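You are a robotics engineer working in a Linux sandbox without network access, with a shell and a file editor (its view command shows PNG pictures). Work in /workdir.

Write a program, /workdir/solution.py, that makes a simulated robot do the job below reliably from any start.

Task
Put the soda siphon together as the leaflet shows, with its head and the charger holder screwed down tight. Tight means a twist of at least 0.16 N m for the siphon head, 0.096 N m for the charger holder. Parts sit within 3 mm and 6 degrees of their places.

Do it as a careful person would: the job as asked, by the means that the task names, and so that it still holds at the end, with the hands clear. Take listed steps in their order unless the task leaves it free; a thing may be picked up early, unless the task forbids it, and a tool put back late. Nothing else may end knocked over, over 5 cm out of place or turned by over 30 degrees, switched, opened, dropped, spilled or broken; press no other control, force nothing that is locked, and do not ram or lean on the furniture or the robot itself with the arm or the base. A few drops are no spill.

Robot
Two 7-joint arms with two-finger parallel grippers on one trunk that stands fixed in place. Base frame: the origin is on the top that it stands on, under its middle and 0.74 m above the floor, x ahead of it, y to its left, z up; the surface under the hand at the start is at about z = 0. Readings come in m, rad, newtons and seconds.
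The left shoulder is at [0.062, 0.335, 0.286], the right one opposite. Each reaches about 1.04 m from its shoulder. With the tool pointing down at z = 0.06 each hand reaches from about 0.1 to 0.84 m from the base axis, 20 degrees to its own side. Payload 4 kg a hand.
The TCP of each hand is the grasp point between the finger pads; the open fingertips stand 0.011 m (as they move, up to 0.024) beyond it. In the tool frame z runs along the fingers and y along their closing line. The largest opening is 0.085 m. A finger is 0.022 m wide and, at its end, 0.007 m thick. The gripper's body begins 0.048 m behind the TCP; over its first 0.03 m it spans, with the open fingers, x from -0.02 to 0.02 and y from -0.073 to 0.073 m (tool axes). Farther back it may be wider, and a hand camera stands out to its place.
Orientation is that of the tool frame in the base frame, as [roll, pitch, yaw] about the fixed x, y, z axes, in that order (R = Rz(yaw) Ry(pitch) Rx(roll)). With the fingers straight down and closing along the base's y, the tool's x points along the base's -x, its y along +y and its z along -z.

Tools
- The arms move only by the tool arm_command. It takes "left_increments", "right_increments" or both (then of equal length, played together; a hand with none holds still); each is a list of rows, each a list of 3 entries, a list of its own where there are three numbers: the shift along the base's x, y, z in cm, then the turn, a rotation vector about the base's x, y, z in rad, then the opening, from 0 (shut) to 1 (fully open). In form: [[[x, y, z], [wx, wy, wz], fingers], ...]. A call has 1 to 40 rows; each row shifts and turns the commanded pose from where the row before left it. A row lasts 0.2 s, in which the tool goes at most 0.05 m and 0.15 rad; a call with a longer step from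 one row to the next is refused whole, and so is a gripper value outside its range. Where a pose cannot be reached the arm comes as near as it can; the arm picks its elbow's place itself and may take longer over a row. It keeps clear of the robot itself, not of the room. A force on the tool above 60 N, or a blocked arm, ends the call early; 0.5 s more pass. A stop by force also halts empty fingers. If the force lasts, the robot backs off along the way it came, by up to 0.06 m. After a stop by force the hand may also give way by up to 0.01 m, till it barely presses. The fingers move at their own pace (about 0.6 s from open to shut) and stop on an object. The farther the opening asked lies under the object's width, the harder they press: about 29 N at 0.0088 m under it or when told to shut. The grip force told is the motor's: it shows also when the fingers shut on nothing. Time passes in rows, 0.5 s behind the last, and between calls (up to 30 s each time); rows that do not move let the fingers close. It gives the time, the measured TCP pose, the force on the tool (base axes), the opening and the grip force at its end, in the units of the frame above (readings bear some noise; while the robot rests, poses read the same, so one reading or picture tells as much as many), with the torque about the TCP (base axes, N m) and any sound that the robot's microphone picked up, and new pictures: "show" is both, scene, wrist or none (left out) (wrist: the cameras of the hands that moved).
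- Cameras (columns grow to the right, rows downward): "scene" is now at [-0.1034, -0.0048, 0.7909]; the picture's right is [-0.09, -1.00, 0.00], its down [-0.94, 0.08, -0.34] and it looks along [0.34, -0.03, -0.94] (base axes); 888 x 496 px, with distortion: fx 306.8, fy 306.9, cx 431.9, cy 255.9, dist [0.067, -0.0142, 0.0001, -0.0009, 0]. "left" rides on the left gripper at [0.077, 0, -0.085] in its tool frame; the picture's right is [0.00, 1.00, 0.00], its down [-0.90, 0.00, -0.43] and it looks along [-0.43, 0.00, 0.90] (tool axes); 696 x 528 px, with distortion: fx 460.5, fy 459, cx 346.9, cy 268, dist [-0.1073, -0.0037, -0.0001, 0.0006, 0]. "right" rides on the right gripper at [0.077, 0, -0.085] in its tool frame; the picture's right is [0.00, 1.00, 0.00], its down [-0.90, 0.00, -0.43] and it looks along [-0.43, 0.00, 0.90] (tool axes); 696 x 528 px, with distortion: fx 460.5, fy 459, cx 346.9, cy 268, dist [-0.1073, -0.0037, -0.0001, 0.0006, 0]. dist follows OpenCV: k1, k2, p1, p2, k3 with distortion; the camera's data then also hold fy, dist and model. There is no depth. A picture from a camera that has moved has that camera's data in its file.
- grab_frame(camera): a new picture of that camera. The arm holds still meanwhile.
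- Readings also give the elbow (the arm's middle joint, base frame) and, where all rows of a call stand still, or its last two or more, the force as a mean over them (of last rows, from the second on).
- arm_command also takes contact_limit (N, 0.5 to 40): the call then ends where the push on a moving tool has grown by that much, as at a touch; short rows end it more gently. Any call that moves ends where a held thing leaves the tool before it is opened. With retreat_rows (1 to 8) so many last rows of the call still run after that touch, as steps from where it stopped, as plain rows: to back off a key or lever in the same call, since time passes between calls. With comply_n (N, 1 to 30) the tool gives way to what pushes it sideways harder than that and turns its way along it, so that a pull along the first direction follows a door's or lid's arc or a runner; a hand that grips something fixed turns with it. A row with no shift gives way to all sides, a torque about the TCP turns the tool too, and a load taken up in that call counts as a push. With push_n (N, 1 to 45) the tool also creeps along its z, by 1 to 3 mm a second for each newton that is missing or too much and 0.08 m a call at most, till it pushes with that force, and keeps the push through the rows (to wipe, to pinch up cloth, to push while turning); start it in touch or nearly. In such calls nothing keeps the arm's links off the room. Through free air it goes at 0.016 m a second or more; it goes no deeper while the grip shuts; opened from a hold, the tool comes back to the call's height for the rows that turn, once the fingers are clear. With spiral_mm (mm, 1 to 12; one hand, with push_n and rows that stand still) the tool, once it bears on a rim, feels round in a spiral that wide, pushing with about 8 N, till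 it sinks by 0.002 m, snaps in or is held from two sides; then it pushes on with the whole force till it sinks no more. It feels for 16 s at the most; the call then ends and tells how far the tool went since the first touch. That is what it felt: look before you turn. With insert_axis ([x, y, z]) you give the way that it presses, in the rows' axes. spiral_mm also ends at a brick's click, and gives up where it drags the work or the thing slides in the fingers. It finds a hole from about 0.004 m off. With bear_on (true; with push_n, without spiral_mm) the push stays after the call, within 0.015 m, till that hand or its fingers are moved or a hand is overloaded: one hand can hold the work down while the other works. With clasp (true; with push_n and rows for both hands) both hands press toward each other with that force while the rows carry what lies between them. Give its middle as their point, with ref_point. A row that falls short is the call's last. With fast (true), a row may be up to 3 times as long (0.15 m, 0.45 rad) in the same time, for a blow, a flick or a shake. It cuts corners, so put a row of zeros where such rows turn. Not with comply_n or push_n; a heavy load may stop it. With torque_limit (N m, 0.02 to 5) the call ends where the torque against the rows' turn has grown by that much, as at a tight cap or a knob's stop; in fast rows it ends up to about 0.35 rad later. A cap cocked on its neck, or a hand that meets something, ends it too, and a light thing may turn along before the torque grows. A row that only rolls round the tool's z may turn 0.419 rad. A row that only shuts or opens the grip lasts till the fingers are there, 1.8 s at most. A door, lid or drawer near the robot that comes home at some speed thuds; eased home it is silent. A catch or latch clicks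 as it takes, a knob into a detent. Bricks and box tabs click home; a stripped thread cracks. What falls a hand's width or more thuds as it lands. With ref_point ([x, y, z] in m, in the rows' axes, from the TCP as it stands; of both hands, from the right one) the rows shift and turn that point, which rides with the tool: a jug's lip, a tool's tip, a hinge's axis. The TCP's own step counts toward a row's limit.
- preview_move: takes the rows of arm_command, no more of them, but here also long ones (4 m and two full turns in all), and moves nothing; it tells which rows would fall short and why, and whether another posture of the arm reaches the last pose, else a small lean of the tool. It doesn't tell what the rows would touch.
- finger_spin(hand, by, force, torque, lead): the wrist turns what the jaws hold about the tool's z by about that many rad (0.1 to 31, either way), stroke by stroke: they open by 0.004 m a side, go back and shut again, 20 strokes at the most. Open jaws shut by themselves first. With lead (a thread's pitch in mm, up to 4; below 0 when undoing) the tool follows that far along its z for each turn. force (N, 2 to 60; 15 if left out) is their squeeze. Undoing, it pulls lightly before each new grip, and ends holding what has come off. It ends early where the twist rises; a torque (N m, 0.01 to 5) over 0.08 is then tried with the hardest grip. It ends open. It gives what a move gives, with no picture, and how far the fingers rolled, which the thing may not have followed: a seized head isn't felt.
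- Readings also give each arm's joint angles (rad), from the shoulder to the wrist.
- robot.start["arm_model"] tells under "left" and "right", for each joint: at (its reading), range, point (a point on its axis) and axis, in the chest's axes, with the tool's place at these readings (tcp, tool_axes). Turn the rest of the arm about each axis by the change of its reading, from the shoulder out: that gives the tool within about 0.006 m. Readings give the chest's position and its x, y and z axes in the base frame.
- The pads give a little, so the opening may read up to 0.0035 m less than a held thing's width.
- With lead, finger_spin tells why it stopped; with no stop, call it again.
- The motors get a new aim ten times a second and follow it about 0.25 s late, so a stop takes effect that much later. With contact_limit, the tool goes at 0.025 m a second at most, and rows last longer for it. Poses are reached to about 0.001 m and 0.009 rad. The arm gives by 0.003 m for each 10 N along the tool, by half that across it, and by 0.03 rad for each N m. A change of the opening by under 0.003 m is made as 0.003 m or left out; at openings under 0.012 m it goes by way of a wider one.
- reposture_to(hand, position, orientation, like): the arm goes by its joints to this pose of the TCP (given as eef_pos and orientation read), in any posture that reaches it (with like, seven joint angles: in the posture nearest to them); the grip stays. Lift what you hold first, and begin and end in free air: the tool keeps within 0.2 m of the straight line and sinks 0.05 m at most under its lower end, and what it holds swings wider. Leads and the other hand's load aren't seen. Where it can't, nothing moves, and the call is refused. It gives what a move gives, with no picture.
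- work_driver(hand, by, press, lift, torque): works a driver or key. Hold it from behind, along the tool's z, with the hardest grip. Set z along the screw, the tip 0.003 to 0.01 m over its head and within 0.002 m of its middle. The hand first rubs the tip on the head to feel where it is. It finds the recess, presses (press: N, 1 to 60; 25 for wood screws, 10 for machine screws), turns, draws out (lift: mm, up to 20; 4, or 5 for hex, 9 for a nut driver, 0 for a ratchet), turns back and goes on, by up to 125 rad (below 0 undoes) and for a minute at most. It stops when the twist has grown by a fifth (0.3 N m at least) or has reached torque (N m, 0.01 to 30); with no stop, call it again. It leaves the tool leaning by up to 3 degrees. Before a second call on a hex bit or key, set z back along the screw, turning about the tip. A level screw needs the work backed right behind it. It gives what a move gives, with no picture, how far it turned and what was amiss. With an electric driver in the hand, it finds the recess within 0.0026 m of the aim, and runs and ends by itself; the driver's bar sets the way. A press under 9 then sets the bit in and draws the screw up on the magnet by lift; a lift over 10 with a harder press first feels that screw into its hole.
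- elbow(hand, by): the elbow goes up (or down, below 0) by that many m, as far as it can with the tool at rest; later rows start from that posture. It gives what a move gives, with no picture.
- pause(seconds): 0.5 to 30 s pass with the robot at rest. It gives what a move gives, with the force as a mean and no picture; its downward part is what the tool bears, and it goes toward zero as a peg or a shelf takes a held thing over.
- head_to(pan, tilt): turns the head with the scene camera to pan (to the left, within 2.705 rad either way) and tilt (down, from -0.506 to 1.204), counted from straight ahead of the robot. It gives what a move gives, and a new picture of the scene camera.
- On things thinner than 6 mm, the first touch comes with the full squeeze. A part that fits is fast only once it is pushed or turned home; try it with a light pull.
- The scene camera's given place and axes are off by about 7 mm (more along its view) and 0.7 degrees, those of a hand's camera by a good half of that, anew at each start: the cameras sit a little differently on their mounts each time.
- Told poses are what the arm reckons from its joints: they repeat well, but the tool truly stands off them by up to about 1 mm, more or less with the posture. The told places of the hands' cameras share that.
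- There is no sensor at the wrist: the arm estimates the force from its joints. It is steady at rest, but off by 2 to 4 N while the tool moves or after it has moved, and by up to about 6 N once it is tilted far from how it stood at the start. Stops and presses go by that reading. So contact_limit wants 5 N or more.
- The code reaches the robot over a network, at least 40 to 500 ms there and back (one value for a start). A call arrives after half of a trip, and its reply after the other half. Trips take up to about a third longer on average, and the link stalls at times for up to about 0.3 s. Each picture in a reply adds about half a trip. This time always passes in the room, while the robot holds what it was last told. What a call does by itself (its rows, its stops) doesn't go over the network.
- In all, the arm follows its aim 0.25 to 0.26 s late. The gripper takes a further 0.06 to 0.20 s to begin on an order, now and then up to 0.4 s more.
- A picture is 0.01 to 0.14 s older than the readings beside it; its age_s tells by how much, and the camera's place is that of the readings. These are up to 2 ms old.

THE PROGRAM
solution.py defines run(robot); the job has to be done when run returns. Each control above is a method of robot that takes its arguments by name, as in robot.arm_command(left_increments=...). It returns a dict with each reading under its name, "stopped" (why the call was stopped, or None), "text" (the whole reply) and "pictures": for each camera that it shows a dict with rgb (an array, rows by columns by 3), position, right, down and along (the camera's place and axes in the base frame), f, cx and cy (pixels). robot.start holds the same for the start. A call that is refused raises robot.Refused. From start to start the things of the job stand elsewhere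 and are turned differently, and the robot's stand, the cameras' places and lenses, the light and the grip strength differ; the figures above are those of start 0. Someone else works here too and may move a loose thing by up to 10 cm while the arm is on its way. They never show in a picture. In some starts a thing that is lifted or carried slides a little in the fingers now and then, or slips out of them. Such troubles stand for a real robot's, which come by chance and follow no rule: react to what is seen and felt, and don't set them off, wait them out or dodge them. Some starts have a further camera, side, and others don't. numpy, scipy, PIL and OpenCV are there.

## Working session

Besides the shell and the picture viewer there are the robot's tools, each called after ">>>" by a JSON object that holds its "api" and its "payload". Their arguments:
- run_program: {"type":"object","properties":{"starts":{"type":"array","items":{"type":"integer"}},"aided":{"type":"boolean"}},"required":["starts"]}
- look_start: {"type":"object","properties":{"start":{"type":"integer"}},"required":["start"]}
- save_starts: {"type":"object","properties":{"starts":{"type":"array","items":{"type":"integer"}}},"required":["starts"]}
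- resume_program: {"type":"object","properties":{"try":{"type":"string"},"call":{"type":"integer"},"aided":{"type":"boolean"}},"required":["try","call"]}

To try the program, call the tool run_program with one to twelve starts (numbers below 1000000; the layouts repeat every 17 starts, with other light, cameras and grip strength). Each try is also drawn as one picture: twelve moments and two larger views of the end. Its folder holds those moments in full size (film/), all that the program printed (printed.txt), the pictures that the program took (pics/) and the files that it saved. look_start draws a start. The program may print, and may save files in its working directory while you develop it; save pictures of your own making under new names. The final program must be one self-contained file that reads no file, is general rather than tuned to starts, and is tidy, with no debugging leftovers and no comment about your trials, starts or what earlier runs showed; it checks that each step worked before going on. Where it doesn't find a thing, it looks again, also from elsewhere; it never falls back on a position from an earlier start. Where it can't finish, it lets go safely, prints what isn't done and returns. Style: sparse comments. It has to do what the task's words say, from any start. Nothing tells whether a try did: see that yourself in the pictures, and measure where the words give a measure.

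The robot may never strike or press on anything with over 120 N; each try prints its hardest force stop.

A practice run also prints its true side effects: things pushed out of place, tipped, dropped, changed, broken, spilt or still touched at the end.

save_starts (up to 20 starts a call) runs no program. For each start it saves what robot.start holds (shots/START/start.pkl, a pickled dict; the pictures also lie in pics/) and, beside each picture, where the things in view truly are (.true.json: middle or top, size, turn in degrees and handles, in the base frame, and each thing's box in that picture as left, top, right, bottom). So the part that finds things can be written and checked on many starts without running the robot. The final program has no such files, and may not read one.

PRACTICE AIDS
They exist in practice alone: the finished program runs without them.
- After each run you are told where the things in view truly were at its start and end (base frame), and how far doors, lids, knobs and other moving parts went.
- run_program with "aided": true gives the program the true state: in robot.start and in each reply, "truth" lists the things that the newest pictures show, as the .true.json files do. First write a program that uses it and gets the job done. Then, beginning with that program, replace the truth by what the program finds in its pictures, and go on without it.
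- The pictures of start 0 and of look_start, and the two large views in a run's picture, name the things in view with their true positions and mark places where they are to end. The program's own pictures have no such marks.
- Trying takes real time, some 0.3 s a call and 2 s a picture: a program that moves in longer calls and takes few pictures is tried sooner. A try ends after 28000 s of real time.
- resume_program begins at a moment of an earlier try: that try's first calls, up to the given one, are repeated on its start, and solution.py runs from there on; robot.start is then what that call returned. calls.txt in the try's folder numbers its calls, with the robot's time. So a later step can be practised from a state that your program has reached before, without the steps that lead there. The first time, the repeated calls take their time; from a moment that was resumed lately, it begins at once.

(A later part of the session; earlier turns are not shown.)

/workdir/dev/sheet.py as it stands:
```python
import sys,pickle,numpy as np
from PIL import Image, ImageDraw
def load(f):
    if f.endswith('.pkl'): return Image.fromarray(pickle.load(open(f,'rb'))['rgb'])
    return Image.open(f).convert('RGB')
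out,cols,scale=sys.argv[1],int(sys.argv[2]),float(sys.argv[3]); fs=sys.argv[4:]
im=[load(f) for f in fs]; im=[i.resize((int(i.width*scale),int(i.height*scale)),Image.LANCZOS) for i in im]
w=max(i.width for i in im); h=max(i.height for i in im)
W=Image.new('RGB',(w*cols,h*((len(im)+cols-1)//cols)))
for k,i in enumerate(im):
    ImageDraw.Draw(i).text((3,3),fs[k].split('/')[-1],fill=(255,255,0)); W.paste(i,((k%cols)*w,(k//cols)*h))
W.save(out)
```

>>> {"api": "run_program", "payload": {"starts": [249,250,251,252,253,254,255,256,257,258,259,260]}}

```text
start 249: the program ran to its end; ended at 1018 s after 452 calls; force stops 0; side effects: none; picture: runs/046_start249/film.png
truly, at the start (base frame, m): siphon bottle middle [0.113, -0.061, 0.081], turned 34.0 degrees; neck collar middle [0.175, 0.265, 0.01], turned -96.0 degrees; level sleeve middle [0.294, 0.424, 0.034], turned -75.0 degrees; riser tube middle [0.337, 0.332, 0.091], turned -90.0 degrees; rubber seal middle [0.229, 0.052, 0.014], turned -29.0 degrees; soda charger middle [0.317, 0.021, 0.042], turned 82.0 degrees; siphon head middle [0.247, -0.329, 0.033], turned -112.0 degrees; charger holder middle [0.14, -0.142, 0.018], turned -49.0 degrees; siphon leaflet middle [0.627, -0.318, 0.133], turned -90.0 degrees; green work board middle [0.357, 0.072, 0.035], turned -90.0 degrees
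truly, at the end (base frame, m): siphon bottle middle [0.405, -0.07, 0.09], turned 32.0 degrees; neck collar middle [0.405, -0.07, 0.145], turned 134.0 degrees; siphon head middle [0.408, -0.069, 0.194], turned 21.0 degrees; charger holder middle [0.405, -0.07, 0.248], turned -11.0 degrees
The siphon is put together, with head and charger holder tight.

start 250: the program ran to its end; ended at 930 s after 449 calls; force stops 0; side effects: none; picture: runs/046_start250/film.png
truly, at the start (base frame, m): siphon bottle middle [0.07, -0.196, 0.081], turned 47.0 degrees; neck collar middle [0.099, 0.205, 0.006], turned -176.0 degrees; level sleeve middle [0.229, 0.261, 0.034], turned 103.0 degrees; riser tube middle [0.287, 0.282, 0.091], turned -90.0 degrees; rubber seal middle [0.219, 0.381, 0.014], turned 5.0 degrees; soda charger middle [0.348, -0.294, 0.042], turned -118.0 degrees; siphon head middle [0.171, 0.046, 0.034], turned -38.0 degrees; charger holder middle [0.257, -0.343, 0.027], turned -60.0 degrees; green work board middle [0.307, 0.022, 0.035], turned -90.0 degrees
truly, at the end (base frame, m): siphon bottle middle [0.323, -0.07, 0.09], turned 46.0 degrees; neck collar middle [0.322, -0.069, 0.145], turned 174.0 degrees; siphon head middle [0.326, -0.071, 0.194], turned -29.0 degrees; charger holder middle [0.323, -0.07, 0.248], turned -51.0 degrees
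The siphon is put together, with head and charger holder tight.

start 251: the program ran to its end; ended at 913 s after 427 calls; force stops 0; side effects: none; picture: runs/046_start251/film.png
truly, at the start (base frame, m): siphon bottle middle [0.101, -0.23, 0.085], turned -87.0 degrees; neck collar middle [0.199, 0.228, 0.015], turned -56.0 degrees; level sleeve middle [0.189, 0.306, 0.034], turned 110.0 degrees; riser tube middle [0.277, 0.203, 0.091], turned -89.0 degrees; rubber seal middle [0.252, -0.003, 0.014], turned -11.0 degrees; soda charger middle [0.293, -0.348, 0.042], turned 29.0 degrees; siphon head middle [0.114, -0.003, 0.025], turned -162.0 degrees; charger holder middle [0.222, -0.426, 0.027], turned -9.0 degrees; siphon leaflet middle [0.577, -0.441, 0.133], turned -90.0 degrees; green work board middle [0.301, -0.057, 0.035], turned -89.0 degrees
truly, at the end (base frame, m): siphon bottle middle [0.317, -0.151, 0.09], turned -74.0 degrees; neck collar middle [0.317, -0.152, 0.145], turned -146.0 degrees; siphon head middle [0.32, -0.151, 0.194], turned 9.0 degrees; charger holder middle [0.317, -0.151, 0.248], turned -143.0 degrees
The siphon is put together, with head and charger holder tight.

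start 252: the program ran to its end; ended at 832 s after 415 calls; force stops 0; side effects: none; picture: runs/046_start252/film.png
truly, at the start (base frame, m): siphon bottle middle [0.16, -0.046, 0.085], turned -87.0 degrees; neck collar middle [0.259, -0.114, 0.015], turned 67.0 degrees; level sleeve middle [0.161, -0.126, 0.025], turned 152.0 degrees; riser tube middle [0.337, 0.132, 0.091], turned -90.0 degrees; rubber seal middle [0.217, 0.265, 0.014], turned -121.0 degrees; soda charger middle [0.325, -0.27, 0.042], turned -23.0 degrees; siphon head middle [0.167, -0.275, 0.025], turned -124.0 degrees; charger holder middle [0.313, -0.322, 0.027], turned -7.0 degrees; siphon leaflet middle [0.634, -0.504, 0.133], turned -89.0 degrees; green work board middle [0.357, -0.128, 0.035], turned -90.0 degrees
truly, at the end (base frame, m): siphon bottle middle [0.316, 0.012, 0.09], turned -70.0 degrees; neck collar middle [0.316, 0.011, 0.145], turned 39.0 degrees; siphon head middle [0.313, 0.014, 0.194], turned 149.0 degrees; charger holder middle [0.316, 0.012, 0.248], turned -123.0 degrees
The siphon is put together, with head and charger holder tight.

start 253: the program ran to its end; ended at 924 s after 422 calls; force stops 0; side effects: none; picture: runs/046_start253/film.png
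truly, at the start (base frame, m): siphon bottle middle [0.246, -0.112, 0.09], turned -57.0 degrees; neck collar middle [0.228, 0.028, 0.015], turned -48.0 degrees; level sleeve middle [0.187, 0.123, 0.034], turned -54.0 degrees; riser tube middle [0.287, 0.182, 0.091], turned -90.0 degrees; rubber seal middle [0.204, 0.272, 0.014], turned -131.0 degrees; soda charger middle [0.336, -0.347, 0.042], turned 104.0 degrees; siphon head middle [0.103, -0.104, 0.025], turned -103.0 degrees; charger holder middle [0.212, -0.221, 0.027], turned 145.0 degrees; green work board middle [0.307, -0.078, 0.035], turned -90.0 degrees; siphon leaflet middle [0.577, -0.468, 0.133], turned -90.0 degrees
truly, at the end (base frame, m): siphon bottle middle [0.248, -0.111, 0.09], turned -54.0 degrees; neck collar middle [0.248, -0.112, 0.145], turned -75.0 degrees; siphon head middle [0.249, -0.108, 0.194], turned 69.0 degrees; charger holder middle [0.248, -0.111, 0.248], turned -91.0 degrees
The siphon is put together, with head and charger holder tight.

start 254: the program ran to its end; ended at 923 s after 440 calls; force stops 0; side effects: none; picture: runs/046_start254/film.png
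truly, at the start (base frame, m): siphon bottle middle [0.224, 0.182, 0.09], turned -21.0 degrees; neck collar middle [0.232, 0.386, 0.015], turned -159.0 degrees; level sleeve middle [0.105, 0.092, 0.025], turned 70.0 degrees; riser tube middle [0.287, 0.282, 0.091], turned -90.0 degrees; rubber seal middle [0.221, 0.304, 0.014], turned -22.0 degrees; soda charger middle [0.296, -0.28, 0.042], turned 144.0 degrees; siphon head middle [0.183, -0.176, 0.034], turned 10.0 degrees; charger holder middle [0.145, -0.047, 0.026], turned 96.0 degrees; green work board middle [0.307, 0.022, 0.035], turned -90.0 degrees
truly, at the end (base frame, m): siphon bottle middle [0.322, 0.024, 0.09], turned -19.0 degrees; neck collar middle [0.322, 0.024, 0.145], turned 3.0 degrees; siphon head middle [0.319, 0.023, 0.194], turned -157.0 degrees; charger holder middle [0.322, 0.024, 0.248], turned -153.0 degrees
The siphon is put together, with head and charger holder tight.

start 255: the program ran to its end; ended at 1017 s after 508 calls; force stops 0; side effects: none; picture: runs/046_start255/film.png
truly, at the start (base frame, m): siphon bottle middle [0.237, 0.035, 0.09], turned -127.0 degrees; neck collar middle [0.207, 0.147, 0.015], turned -90.0 degrees; level sleeve middle [0.111, 0.183, 0.017], turned -74.0 degrees; riser tube middle [0.287, 0.282, 0.091], turned -90.0 degrees; rubber seal middle [0.062, 0.227, 0.005], turned -118.0 degrees; soda charger middle [0.265, -0.262, 0.042], turned -79.0 degrees; siphon head middle [0.19, -0.164, 0.034], turned 95.0 degrees; charger holder middle [0.094, 0.003, 0.018], turned 118.0 degrees; green work board middle [0.307, 0.022, 0.035], turned -90.0 degrees
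truly, at the end (base frame, m): siphon bottle middle [0.237, 0.035, 0.09], turned -126.0 degrees; neck collar middle [0.236, 0.035, 0.145], turned -144.0 degrees; siphon head middle [0.234, 0.033, 0.194], turned -156.0 degrees; charger holder middle [0.237, 0.035, 0.248], turned -57.0 degrees
The siphon is put together, with head and charger holder tight.

start 256: the program ran to its end; ended at 875 s after 408 calls; force stops 0; side effects: none; picture: runs/046_start256/film.png
truly, at the start (base frame, m): siphon bottle middle [0.235, 0.03, 0.09], turned -56.0 degrees; neck collar middle [0.134, 0.183, 0.012], turned -91.0 degrees; level sleeve middle [0.253, 0.236, 0.034], turned 102.0 degrees; riser tube middle [0.287, 0.182, 0.091], turned -90.0 degrees; rubber seal middle [0.142, 0.0, 0.012], turned -164.0 degrees; soda charger middle [0.287, -0.434, 0.042], turned 81.0 degrees; siphon head middle [0.18, -0.206, 0.034], turned -131.0 degrees; charger holder middle [0.236, -0.427, 0.027], turned -146.0 degrees; green work board middle [0.307, -0.078, 0.035], turned -90.0 degrees; siphon leaflet middle [0.585, -0.45, 0.133], turned -89.0 degrees
truly, at the end (base frame, m): siphon bottle middle [0.238, 0.033, 0.09], turned -58.0 degrees; neck collar middle [0.238, 0.034, 0.145], turned -163.0 degrees; siphon head middle [0.24, 0.03, 0.194], turned -67.0 degrees; charger holder middle [0.238, 0.033, 0.248], turned -48.0 degrees
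The siphon is put together, with head and charger holder tight.

start 257: the program ran to its end; ended at 1359 s after 705 calls; force stops 0; side effects: none; picture: runs/046_start257/film.png
truly, at the start (base frame, m): siphon bottle middle [0.126, -0.187, 0.081], turned 178.0 degrees; neck collar middle [0.288, 0.066, 0.015], turned -130.0 degrees; level sleeve middle [0.303, 0.28, 0.034], turned 80.0 degrees; riser tube middle [0.337, 0.182, 0.091], turned -90.0 degrees; rubber seal middle [0.188, 0.141, 0.011], turned -150.0 degrees; soda charger middle [0.312, -0.388, 0.042], turned -143.0 degrees; siphon head middle [0.293, -0.297, 0.034], turned 23.0 degrees; charger holder middle [0.165, -0.087, 0.018], turned -108.0 degrees; siphon leaflet middle [0.633, -0.433, 0.133], turned -92.0 degrees; green work board middle [0.357, -0.078, 0.035], turned -90.0 degrees
truly, at the end (base frame, m): siphon bottle middle [0.389, -0.077, 0.09], turned -180.0 degrees; neck collar middle [0.389, -0.078, 0.145], turned -91.0 degrees; siphon head middle [0.386, -0.075, 0.194], turned 139.0 degrees; charger holder middle [0.389, -0.077, 0.248], turned 153.0 degrees
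The siphon is put together, with head and charger holder tight.

start 258: the program ran to its end; ended at 980 s after 441 calls; force stops 0; side effects: none; picture: runs/046_start258/film.png
truly, at the start (base frame, m): siphon bottle middle [0.249, 0.017, 0.09], turned 14.0 degrees; neck collar middle [0.091, 0.141, 0.006], turned 98.0 degrees; level sleeve middle [0.163, 0.244, 0.034], turned 100.0 degrees; riser tube middle [0.287, 0.282, 0.091], turned -90.0 degrees; rubber seal middle [0.213, 0.16, 0.014], turned 79.0 degrees; soda charger middle [0.267, -0.315, 0.042], turned -34.0 degrees; siphon head middle [0.12, -0.011, 0.025], turned 117.0 degrees; charger holder middle [0.218, -0.14, 0.027], turned 94.0 degrees; green work board middle [0.307, 0.022, 0.035], turned -90.0 degrees
truly, at the end (base frame, m): siphon bottle middle [0.251, 0.02, 0.09], turned 9.0 degrees; neck collar middle [0.25, 0.02, 0.145], turned 60.0 degrees; level sleeve middle [0.251, 0.019, 0.154], turned -99.0 degrees; siphon head middle [0.252, 0.016, 0.194], turned -80.0 degrees; charger holder middle [0.251, 0.02, 0.248], turned -42.0 degrees
The siphon is put together, with head and charger holder tight.

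start 259: the program ran to its end; ended at 1055 s after 518 calls; force stops 0; side effects: none; picture: runs/046_start259/film.png
truly, at the start (base frame, m): siphon bottle middle [0.3, 0.028, 0.09], turned -145.0 degrees; neck collar middle [0.286, 0.155, 0.015], turned -88.0 degrees; level sleeve middle [0.073, 0.168, 0.025], turned 102.0 degrees; riser tube middle [0.337, 0.232, 0.091], turned -90.0 degrees; rubber seal middle [0.155, 0.095, 0.005], turned -130.0 degrees; soda charger middle [0.324, -0.148, 0.042], turned -65.0 degrees; siphon head middle [0.153, -0.083, 0.025], turned -107.0 degrees; charger holder middle [0.277, -0.289, 0.027], turned 113.0 degrees; green work board middle [0.357, -0.028, 0.035], turned -90.0 degrees
truly, at the end (base frame, m): siphon bottle middle [0.301, 0.028, 0.09], turned -145.0 degrees; neck collar middle [0.3, 0.028, 0.145], turned -47.0 degrees; siphon head middle [0.299, 0.03, 0.194], turned 132.0 degrees; charger holder middle [0.301, 0.028, 0.248], turned 126.0 degrees
The siphon is put together, with head and charger holder tight.

start 260: the program ran to its end; ended at 910 s after 418 calls; force stops 0; side effects: none; picture: runs/046_start260/film.png
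truly, at the start (base frame, m): siphon bottle middle [0.211, -0.356, 0.09], turned 99.0 degrees; neck collar middle [0.227, -0.031, 0.015], turned 71.0 degrees; level sleeve middle [0.156, -0.198, 0.025], turned -160.0 degrees; riser tube middle [0.337, 0.132, 0.091], turned -90.0 degrees; rubber seal middle [0.236, 0.146, 0.014], turned 103.0 degrees; soda charger middle [0.432, -0.387, 0.042], turned -114.0 degrees; siphon head middle [0.306, -0.27, 0.034], turned -94.0 degrees; charger holder middle [0.265, -0.483, 0.027], turned -84.0 degrees; siphon leaflet middle [0.637, -0.51, 0.133], turned -90.0 degrees; green work board middle [0.357, -0.128, 0.035], turned -90.0 degrees
truly, at the end (base frame, m): siphon bottle middle [0.354, 0.012, 0.09], turned 106.0 degrees; neck collar middle [0.354, 0.011, 0.145], turned 46.0 degrees; level sleeve middle [0.354, 0.012, 0.154], turned 64.0 degrees; riser tube middle [0.354, 0.012, 0.107], turned -89.0 degrees; rubber seal middle [0.354, 0.012, 0.184], turned 110.0 degrees; siphon head middle [0.355, 0.015, 0.194], turned 66.0 degrees; charger holder middle [0.354, 0.012, 0.248], turned -69.0 degrees
The siphon is put together, with head and charger holder tight.
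```

```bash
cd /workdir && cmp solution.py dev/final_v10.py && echo same && wc -l solution.py && ls runs | tail -26 && for d in runs/045_* runs/046_*; do [ -d $d ] && echo "$d $(wc -l < $d/calls.txt) :: $(tr '\n' '|' < $d/printed.txt | cut -c1-300)"; done
```

```text
same
2235 solution.py
043_start239
044_start234
045_start231
045_start232
045_start234
045_start240
045_start241
045_start242
045_start243
045_start244
045_start245
045_start246
045_start247
045_start248
046_start249
046_start250
046_start251
046_start252
046_start253
046_start254
046_start255
046_start256
046_start257
046_start258
046_start259
046_start260
runs/045_start231 481 :: The siphon is put together, with head and charger holder tight.|
runs/045_start232 453 :: The siphon is put together, with head and charger holder tight.|
runs/045_start234 464 :: The siphon is put together, with head and charger holder tight.|
runs/045_start240 474 :: The siphon is put together, with head and charger holder tight.|
runs/045_start241 428 :: The siphon is put together, with head and charger holder tight.|
runs/045_start242 421 :: The siphon is put together, with head and charger holder tight.|
runs/045_start243 425 :: The siphon is put together, with head and charger holder tight.|
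runs/045_start244 429 :: The siphon is put together, with head and charger holder tight.|
runs/045_start245 435 :: The siphon is put together, with head and charger holder tight.|
runs/045_start246 491 :: The siphon is put together, with head and charger holder tight.|
runs/045_start247 454 :: The siphon is put together, with head and charger holder tight.|
runs/045_start248 452 :: The siphon is put together, with head and charger holder tight.|
runs/046_start249 449 :: The siphon is put together, with head and charger holder tight.|
runs/046_start250 449 :: The siphon is put together, with head and charger holder tight.|
runs/046_start251 426 :: The siphon is put together, with head and charger holder tight.|
runs/046_start252 415 :: The siphon is put together, with head and charger holder tight.|
runs/046_start253 421 :: The siphon is put together, with head and charger holder tight.|
runs/046_start254 440 :: The siphon is put together, with head and charger holder tight.|
runs/046_start255 506 :: The siphon is put together, with head and charger holder tight.|
runs/046_start256 408 :: The siphon is put together, with head and charger holder tight.|
runs/046_start257 705 :: The siphon is put together, with head and charger holder tight.|
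runs/046_start258 441 :: The siphon is put together, with head and charger holder tight.|
runs/046_start259 518 :: The siphon is put together, with head and charger holder tight.|
runs/046_start260 418 :: The siphon is put together, with head and charger holder tight.|
```

```bash
cd /workdir && for s in 046_start257 046_start259 046_start255 045_start246 045_start231 045_start240; do echo "== $s"; awk '{printf "%s", substr($4,1,1)}' runs/$s/calls.txt | fold -w 100; echo; done; head -5 runs/046_start257/calls.txt; cat dev/callpics.py; ls runs/046_start257
```

```text
== 046_start257
grragagaggrrgrrgrrgrragagaggrrgrrgrrrgrrgrrgrrgrrgrrgrrgrrgrrgrrgrrgrrgrrgrrgrrrgrrgrrgrrgrrgrrgrrgr
rgrrgrrgrrgrrgrrgrrgrrgrrgrrgrrgrrgrrgrrgrrgrrgrrgrrgrrgrrgrrgrrgrrgrrgrrgrrgrrgrrgrrgrrgrrgrrgrrgrr
grrgrrgrrgrrgrrgrrgrrgrrgrrgrrgrrgrrgrrgrrgrrgrrrgrrgrrgrrgrrgrrgrrgrrgrrgrrgrrgagaaaagaagaaaaaagrrg
agaaaagarrrgarggaggaggaaggaaggaaggrrrrgagaaaagarrrgarggaggaggaaggaaggaaggrrgagaaaagarrgarggaggaggagg
aggaaggaaggaaggrrrgagaaaagarrrgaraggaggaggaaggaggaggaggaggaaggaggaaggrrrgagaaaagarrrgarggaggaggaggaa
ggaaggrrrgagaaargagaagfgfgfgfgfgaagrgagaaaaaaaaaaarrragrragrrgagaaaagarrrgarggaggaggaggaaggaaggaaggr
rgagaaaagaagaaaaaagrrgagaaaagarrrgaraggaggaggaggaggaggaaggaaggrrrrrgagaaargagaagfgfgfgfgfgaaaarrragr
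ragrr
== 046_start259
grragagaggrgrgrgrragagaggrrgrrgrrgrrrgagaaaagarrrgarggaggaggaaggaaggaaggrrrgagaaaagarrrgaraggaggagga
aggaaggaaggrrgagaaaagarrgaraggaggaggaaggaaggaaggrrrgagaaaagarrgarrrggaggaggaggaaggaggaaggrrrrrgagaaa
agarrrgarggaggaggaggaggaggaaggaaggrrrrgagaaargagaagfgfgfgfgaagrgagaaaaaaaaaaaaaarragrragrrgagaaaagar
rrgarggaggaggaaggaaggaaggrrrgagaaaagarraarragrrgagaaaagaagaaaaaagrrgagaaaagarraarragrrgagaaaagarraar
ragrrgagaaaagaarragrrgagaaaagarraarragrrgagaaaagarrrgarggaggaggaggaaggaaggrrrrgagaaargagaagfgfgfgfgf
gfgaaaarrragrragrr
== 046_start255
grragagaggrrgrrgrrgrragagaggrrgrrgrrgrrrgagaaaagarrrgarggaggaggaggaggaaggaaggaaggrrrrrgagaaaagarrrrr
garaggaggaggaggaggaaggaaggaaggrrgagaaaagarrgarggaggaggaggaaggaaggaaggrrrgagaaaagarrrgaraggaggaggaagg
aggaaggrrrgagaaaagarrrgarggaggaggaggaggaggaaggaaggrrgagaaargagaagfgfgfgfgfgaagrgagaaaaaaaaaaaaaaaaar
rrragrragrrgagaaaagarrraarragrrgagaaaagaagaaaarragrrgagaaaagaagaaaaaagrrgagaaaagarrrgarggaggaggaagga
aggaaggrrrgagaaaagaagaaaaaagrrgagaaaagarrrgaraggaggaggaggaaggaaggrrgagaaargagaagfgfgfgfgfgfgaaaarrag
rragrr
== 045_start246
grragagaggrrgrrgrrgrragagaggrrgrrgrrgrrgagaaaagaaaarragrrgagaaaagaagaaaaaagrrgagaaaagarrrgarrrggagga
ggaaggaaggaaggrrgagaaaagarrrgaraggaggaggaaggaaggaaggrrgagaaaagarrgarrrrraggaggaggaaggaaggaaggrrrrrga
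gaaaagarrrgarggaggaggaaggaggaaggrrrrgrrrrrrrgagaaaagarrrrrgaraggaggaggaggaaggaaggrrrrgagaaargagaagfg
fgfgfgfgaagrgagaaaaaaaaaaaaaaaaarragrragrrgagaaaagarrrgarggaggaggaaggaaggaaggrrrgagaaaagaaarragrrgag
aaaagaagaaaaaagrrgagaaaagarrrgarggaggaggaggaaggaaggrrgagaaargagaagfgfgfgfgfgaaaarrragrragrr
== 045_start231
grragagaggrrgrrgrrgrragagaggrrgrrgrrgrrrgagaaaagarrrgarggaggaggaaggaaggaaggrrrgagrrgrrrrgagaaaagaaar
rragrrrgagaaaagarrgarggaggaggaaggaaggaaggrrgagaaaagarrrgaraggaggaggaggaaggaaggaaggrrrgagaaaagarrrgar
aggaggaggaaggaggaaggrrrgagaaaagarrrgarggaggaggaggaggaaggaaggrrrgagaaargagaagfgfgfgfgfgaagrgagaaaaaaa
aaaaaaarrrragrragrrgagaaaagaaarragrrgagaaaagarraarragrrgagaaaagarrrgarggaggaggaggaggaaggaaggaaggrrrg
agaaaagarrrgarggaggaggaggaggaaggaaggrrrrgagaaargagaagfgfgfgfgfgaaaarrrrrragrragrr
== 045_start240
grragagaggrrgrrgrrgrragagaggrrgrrgrrgrrgrrgrrgrrgrrgagaaaagaagaaaaaagrrrgagaaaagarrrgarraggaggaggagg
aaggaaggaaggrrrgagaaaagarrrgarggaggaggaaggaaggaaggrrgagaaaagrrrgarggaggaggaaggaaggaaggrrrgagaaaagarr
rgarggaggaggaggaaggaggaaggrrgagaaaagarrrgaraggaggaggaggaaggaaggrrrgagaaargagaagfgfgfgfgaagrgagaaaaaa
aaaaarrragrragrrgagaaaagarrrgarggaggaggaaggaaggaaggrrrgagaaaagaagaaaaaagrrgagaaaagaagaaaaaagrrgagaaa
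agarrrrrgarggaggaggaggaggaaggaaggrrrgagaaargagaagfgfgfgfgfgaaaarrragrragrr
1 0.1 s grab_frame
2 4.2 s reposture_to
3 6.2 s reposture_to
4 7.6 s arm_command
5 7.7 s grab_frame
import sys,glob,os
run=sys.argv[1]; lo,hi=int(sys.argv[2]),int(sys.argv[3])
L=[l.split() for l in open(run+'/calls.txt')]
g=[int(l[0]) for l in L if l[3]=='grab_frame']
P=sorted((p for p in glob.glob(run+'/pics/*.png') if not os.path.basename(p).startswith('000')),key=lambda p:int(os.path.basename(p).split('_')[0]))
assert len(P)==len(g),(len(P),len(g))
print(' '.join(p for c,p in zip(g,P) if lo<=c<=hi))
calls.txt
film
film.png
pics
printed.txt
solution.py
```

```bash
cd /workdir && python3 dev/sheet.py /tmp/a.png 5 0.45 $(python3 dev/callpics.py runs/046_start257 1 62); sed -n '1,40p;268,300p' runs/046_start257/calls.txt | tr '\n' ';'; tail -1 runs/046_start257/calls.txt
```

```text
1 0.1 s grab_frame;2 4.2 s reposture_to;3 6.2 s reposture_to;4 7.6 s arm_command;5 7.7 s grab_frame;6 8.9 s arm_command;7 9.0 s grab_frame;8 10.3 s arm_command;9 10.4 s grab_frame;10 11.4 s grab_frame;11 12.3 s reposture_to;12 14.6 s reposture_to;13 14.7 s grab_frame;14 15.6 s reposture_to;15 17.4 s reposture_to;16 17.5 s grab_frame;17 18.4 s reposture_to;18 21.2 s reposture_to;19 21.3 s grab_frame;20 24.2 s reposture_to;21 27.0 s reposture_to;22 28.4 s arm_command;23 28.5 s grab_frame;24 29.7 s arm_command;25 29.8 s grab_frame;26 31.5 s arm_command;27 31.6 s grab_frame;28 32.8 s grab_frame;29 33.7 s reposture_to;30 36.3 s reposture_to;31 36.3 s grab_frame;32 37.2 s reposture_to;33 39.1 s reposture_to;34 39.2 s grab_frame;35 40.2 s reposture_to;36 48.2 s reposture_to;37 55.6 s reposture_to;38 55.7 s grab_frame;39 86.5 s reposture_to;40 89.1 s reposture_to;268 534.8 s grab_frame;269 539.0 s reposture_to;270 540.2 s reposture_to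;271 540.3 s grab_frame;272 542.4 s reposture_to;273 546.8 s reposture_to;274 546.9 s grab_frame;275 549.0 s reposture_to;276 549.9 s reposture_to;277 550.1 s grab_frame;278 554.0 s reposture_to;279 555.7 s reposture_to;280 555.8 s grab_frame;281 557.2 s arm_command;282 557.3 s grab_frame;283 558.3 s arm_command;284 560.3 s arm_command;285 561.5 s arm_command;286 562.5 s arm_command;287 562.6 s grab_frame;288 564.3 s arm_command;289 568.6 s arm_command;290 568.7 s grab_frame;291 570.7 s arm_command;292 571.7 s arm_command;293 573.7 s arm_command;294 574.9 s arm_command;295 576.2 s arm_command;296 577.4 s arm_command;297 577.5 s grab_frame;298 579.7 s reposture_to;299 581.5 s reposture_to;300 581.6 s grab_frame;705 1359.2 s reposture_to
```

View /tmp/a.png

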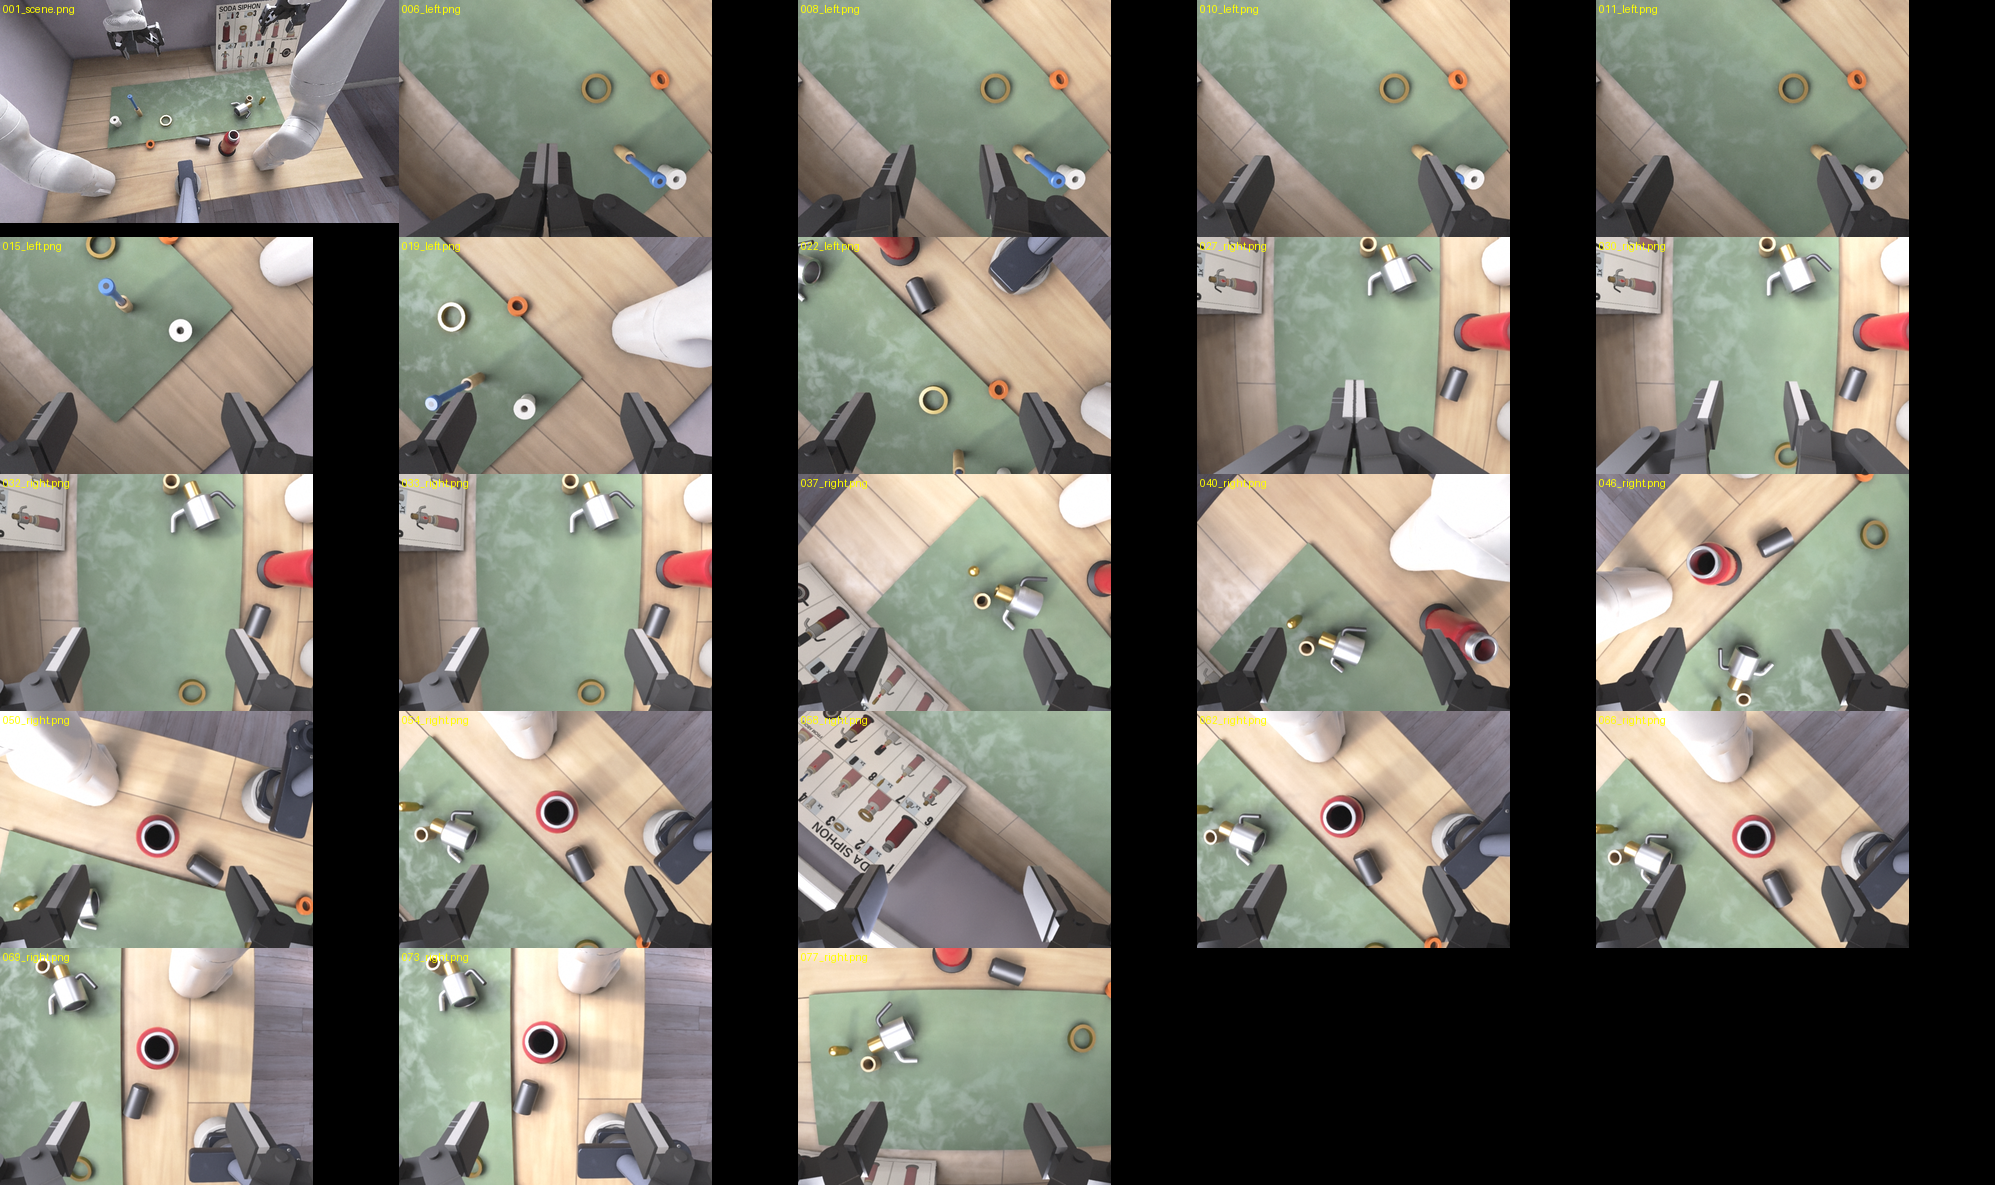

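View /workdir/runs/046_start257/film.png

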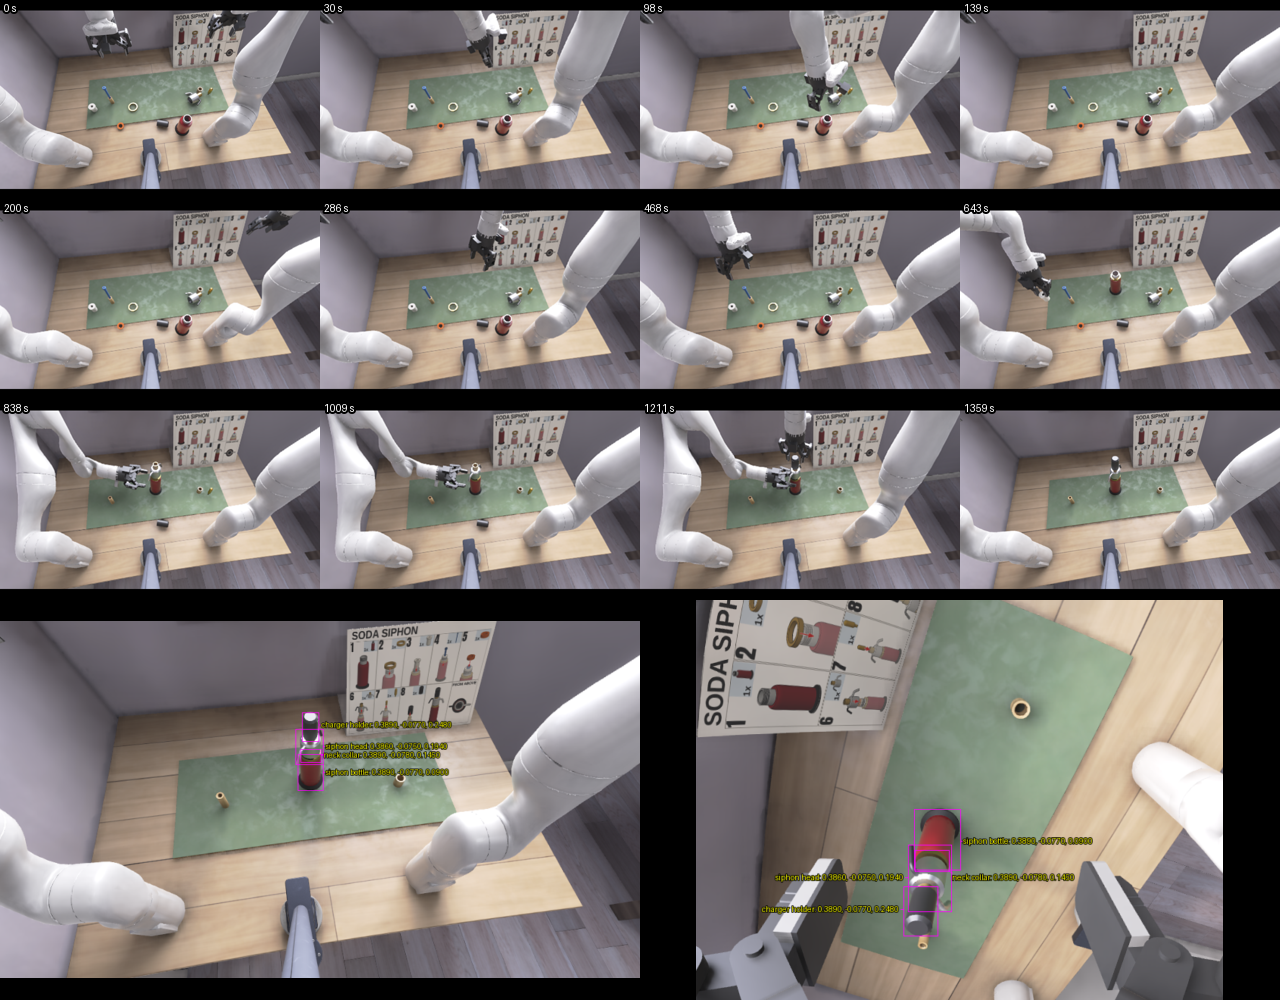

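```bash
cd /workdir && ls src dev | head -120 && wc -l src/*.py && grep -n "^def \|^class \|    def " solution.py
```

```text
dev:
ba.py
boards.pkl
build.sh
callpics.py
col.pkl
dbg.py
dims.json
dims_a.json
e.py
e_old.py
ed.py
final_v10.py
final_v8.py
final_v9.py
findov.py
geo.py
lib0.py
mc.pkl
mc2.pkl
mc2.txt
mc2_before.pkl
mock.py
mounts.pkl
mounts_a.pkl
mounts_ba.pkl
off.py
ov.py
ovs.py
pairs.py
poses.pkl
poses_a.pkl
rebuild.py
sb.sh
sheet.py
sol.py
t1.py
t10.py
t11.py
t12.py
t13.py
t14.py
t15.py
t16.py
t17.py
t18.py
t19.py
t2.py
t20.py
t21.py
t22.py
t23.py
t24.py
t25.py
t26.py
t27.py
t28.py
t29.py
t3.py
t30.py
t31.py
t32.py
t33.py
t34.py
t35.py
t36.py
t37.py
t38.py
t39.pkl
t39.py
t4.py
t40.py
t41.py
t42.py
t43.py
t44.py
t45.py
t46.py
t47.py
t48.py
t49.py
t5.py
t6.py
t7.py
t8.py
t9.py
t_b.py
t_board.py
t_cal.py
t_col.py
t_det.py
t_grasp.py
t_init.py
t_ov.py
t_p2.py
t_plan.py
unused.py
vis.py
x1.py
x2.py
x3.py
x4.py
x5.py
x6.py
x7.py
x8.py
x9.py
xl.py
xlib.py

src:
10_base.py
20_arm.py
30_shapes.py
40_motion.py
50_fit.py
60_find.py
70_grasp.py
80_work.py
90_job.py
    94 src/10_base.py
    83 src/20_arm.py
   271 src/30_shapes.py
   224 src/40_motion.py
   235 src/50_fit.py
   365 src/60_find.py
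   112 src/70_grasp.py
   464 src/80_work.py
   387 src/90_job.py
  2235 total
19:def unit(v):
24:def turn(vector):
28:def rotvec(matrix):
32:def heading(angle):
36:def angle_between(a, b):
40:def swing(a, b):
48:def frame_about(z, x=None):
56:class Pose:
57:    def __init__(self, p, R):
61:    def __matmul__(self, other):
65:    def axis(self):
68:    def inv(self):
71:    def map(self, points):
74:    def unmap(self, points):
77:    def shifted(self, by):
80:    def along(self, by):
83:    def rolled(self, by):
86:    def turned(self, R, about):
89:    def toward(self, other, share):
92:    def spun_like(self, other):
99:def skew(a):
103:def about_axis(axis, angles):
108:class Arm:
112:    def __init__(self, start, hand):
124:    def forward(self, q):
135:    def pose(self, q):
139:    def settle(self, q, goal, steps=3):
150:    def slack(self, q):
153:    def postures(self, goal, slack=0.1):
185:def box_distance(over):
189:class Lathe:
192:    def __init__(self, profile, rims=True):
203:    def distance(self, points):
210:    def hides(self, eye, points):
225:    def outline(self, eye, spacing):
247:    def surface(self, spacing):
259:class Squashed:
262:    def __init__(self, lathe, share):
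265:    def hides(self, eye, points):
268:    def outline(self, eye, spacing):
273:class Block:
274:    def __init__(self, low, high):
279:    def distance(self, points):
282:    def hides(self, eye, points):
289:class Balls:
290:    def __init__(self, balls):
295:    def distance(self, points):
299:class Shape:
302:    def __init__(self, *pieces):
305:    def at(self, pose):
308:    def __add__(self, other):
311:    def distance(self, points, limit=0.15):
320:    def hides(self, eye, points):
330:    def outline(self, eye, spacing):
338:    def surface(self, spacing):
344:def rod(a, b, radius, colour='dark'):
352:def bent_rod(radius, colour, *corners):
356:def painted(colour, *corners):
364:class Kind:
367:    def __init__(self, name, colour, band, profile, extras=()):
386:    def width_at(self, height):
415:def fingertip(opening):
420:def hand_balls(opening):
456:class Setback(Exception):
460:class Blocked(Setback):
464:class Lost(Setback):
468:def link_balls(points):
477:class Body:
481:    def __init__(self, robot):
493:    def pose(self, hand):
496:    def joints(self, hand):
499:    def opening(self, hand):
502:    def force(self, hand):
505:    def call(self, name, **arguments):
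510:    def balls(self, hand, opening=None):
514:    def parked(self, hand):
517:    def standing(self, hand, q):
523:    def taken(self, hand, q, poses):
530:    def screen(self, hand):
535:    def gaps(self, hand, postures, room, balls=None, other=None):
552:    def strain(self, hand, postures):
562:    def follow(self, hand, poses, room, start=None, other=None, margin=0.012):
577:    def choose(self, plans, room, alone=True):
592:    def line(self, hand, goal, opening=None, step=0.035, arc=0.12, **options):
604:    def grip(self, hand, opening):
608:    def passable(self, hand, a, b, room, balls, margin):
616:    def route(self, hand, goal, room):
646:    def swing_to(self, hand, q, depth=0):
668:    def travel(self, hand, q, room):
677:def sample(image, uv):
683:def told_eye(picture):
688:class Shot:
691:    def __init__(self, picture, eye, screen=Shape(), tool=None):
701:    def within(self, frame):
707:    def project(self, points):
716:    def rays(self, uv):
721:    def on_level(self, uv, z):
725:    def pixel_size(self, point):
728:    def shows(self, points, others=Shape(), border=4):
734:    def outline(self, shape, middle, others=Shape(), pixels=4):
744:    def edges(self, uv, normals, reach):
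758:class Fit:
761:    def __init__(self, pose, support=0.0, seen=0.0, slip=()):
766:    def merit(self):
770:def nudged(pose, pivot, twist):
774:def fit(shapes, pose, middle, shots, prior=None, others=Shape(), reaches=(5, 3, 2, 1.2, 1.2), play=0.0003):
811:class Wire:
815:    def __init__(self, ends):
818:    def outline(self, eye, spacing):
836:def pad_wire(opening):
842:def finger_screen(opening):
853:def calibrate(pictures, openings):
869:def edge_match(shot, outlines, normals, blur=0.8):
881:def slide_search(shots, shape, pose, middle, slides, others, pixels=6, blur=1.8):
892:def register(shot, shape, middle, others):
900:def near(pose, point, shift, tilt):
905:def lattice(a, b, span, step):
922:def colour_map(shot, colour):
940:def colour_match(shot, kind, pose, others=Shape()):
950:def colour_step(shot, kind, pose, others):
959:def standing_out(shot):
968:def find_board(shot):
979:class Bench:
982:    def __init__(self, board, frame):
987:    def pose(self, kind):
990:    def remove(self, kind):
995:    def shape(self, kind):
998:    def floor(self):
1001:    def surrounds(self):
1004:    def fixtures(self):
1007:    def things(self, *without):
1011:    def clutter(self, *without):
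1014:    def obstacles(self, *without):
1022:    def room(self):
1025:    def off_board(self, points):
1028:    def level(self, points):
1031:    def on_edge(self, kind, pose):
1035:    def fit_rim(self, corners, pose, shots, reaches):
1040:    def fit_board(self, shots, reaches):
1046:    def find_leaflet(self, shot):
1050:        def paleness(pose):
1059:    def white_balance(self, shots):
1065:    def settled(self, kind, pose):
1075:    def resting(self, kind, pose):
1081:        def prior(p):
1089:    def refit(self, kind, pose, shots, reaches=(6, 4, 3, 2, 1.2, 1.2)):
1100:    def lookalikes(self, kind, pose):
1115:    def resolve(self, kind, poses, shots, lead=0.0):
1126:    def track(self, kind, shot, earlier=()):
1143:    def locate(self, shots, cover=Shape()):
1148:        def standing(pose):
1161:    def inspect(self, kind, shots, starts=None, play=0.001, tilt=0.02, cover=Shape()):
1171:    def find_spout(self, shot):
1176:        def score(spin):
1181:    def presence(self, kind, found, shots):
1193:    def seeds(self, shot, kind):
1208:    def guesses(self, shot, kind, seed):
1222:    def candidates(self, kind, shot):
1230:    def credible(self, kind, found, seen, faint):
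1238:    def deceptive(self, kind, pose):
1242:    def spot(self, kinds, shots, seen=0.7, faint=False):
1259:    def review(self, shot):
1266:    def lose(self, kind, shots=()):
1280:class Grasp:
1283:    def __init__(self, kind, side, lean, beyond, spare, band=None):
1296:    def opening(self):
1300:    def placeable(self):
1306:    def way(self, pose):
1313:class Pinch(Grasp):
1316:    def __init__(self, kind, side, beyond, aside, spare, flip):
1323:    def way(self, pose):
1327:def grasps(kind, pose, leans=(0, 12, 25, 35, 45, 60, 75, 90, 110, 135, 155, 180), band=None):
1338:def makeshift_grasps(kind, pose):
1348:def top_grasps(kind):
1352:def body_grasps(leans, heights):
1357:def clearance(shape, tools, balls):
1362:def ranked_grasps(bench, kind, options, pose, true=None):
1392:class Worker:
1395:    def __init__(self, robot):
1404:    def picture(self, camera):
1407:    def shot(self, camera):
1419:    def park(self, hand):
1428:    def move(self, hand, goal, **options):
1433:    def penalty(self, hand, tool):
1437:    def go(self, plan, alone=True):
1447:    def free_hands(self):
1450:    def hand_with(self, kind):
1453:    def viewpoints(self, point, distance, slants, hands, room, blind, dislike):
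1469:    def view(self, point, hands, slants=(0, 0.3, 0.6), distance=0.4, dislike=lambda back: 0):
1479:    def open_wide(self, hand):
1483:    def calibrate(self, hand):
1493:    def survey(self):
1521:    def missing(self):
1525:    def look_at_leaflet(self):
1530:    def find(self, kind):
1550:    def doubt(self, kind):
1555:    def forget(self, kind, shot):
1559:    def look_at(self, kind, hand, earlier):
1569:    def grasp_plans(self, kind, options, hands):
1574:    def reach(self, kind, plan, alone=True):
1595:    def back_out(self, plan):
1603:    def squeeze(self, plan):
1611:    def gripping(self, hand):
1614:    def plan_pick(self, kind):
1618:        def best(options):
1633:    def make_room(self, kind):
1642:    def pick(self, kind):
1650:    def take(self, kind, plan):
1676:    def plan_offer(self, giver):
1692:    def hand_over(self, giver):
1707:    def hold(self, hand, held):
1711:    def let_go(self, hand):
1720:    def check_hold(self, hand, *shots):
1728:        def prior(pose):
1743:    def holding_shot(self, hand):
1749:    def resting_places(self, hand, dislike):
1773:    def handy(self, kind, pose):
1779:    def handiest(self, hand, places):
1789:    def carry(self, hand, places):
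1811:    def swing_load(self, plan):
1814:        def leeway(end):
1821:    def carry_to_stand(self, hand):
1831:    def put_down(self, hand, dislike=lambda wrists: 12 * np.abs(wrists[:, 0] - 0.37)):
1870:class Misplaced(Setback):
1874:def upright(height, like):
1879:class Job(Worker):
1880:    def __init__(self, robot):
1885:    def awkwardness(self, spots):
1889:    def ready_bottle(self):
1902:    def bring(self, kind, hand):
1920:    def watch(self, hand, point, way=()):
1927:        def dislike(back):
1941:    def measure(self, kind, hands):
1955:    def line_up(self, kind, hands, height, aside=np.zeros(3)):
1965:    def lower(self, kind, hands, height):
1978:    def draw_out(self, hand, height):
1985:    def insert(self, kind, hand, way):
2005:    def seat(self, kind, hand):
2024:    def leave_on_bottle(self, hand):
2029:    def verify(self, kind, shots):
2057:    def plan_screwing(self, kind):
2078:    def height_on_thread(self, kind, hand):
2092:    def spin(self, kind, hand, turns):
2099:    def run_down(self, kind, hand):
2116:    def plan_leverage(self, hand):
2125:    def tighten(self, kind, hand):
2137:    def work_on(self, plan, action):
2144:    def screw(self, kind):
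2160:    def look_over(self, kind):
2168:    def fit_part(self, kind):
2183:    def recover(self):
2194:    def persist(self, step, *arguments, patience=20):
2205:    def assemble(self):
2213:    def withdraw(self):
2227:def run(robot):
```

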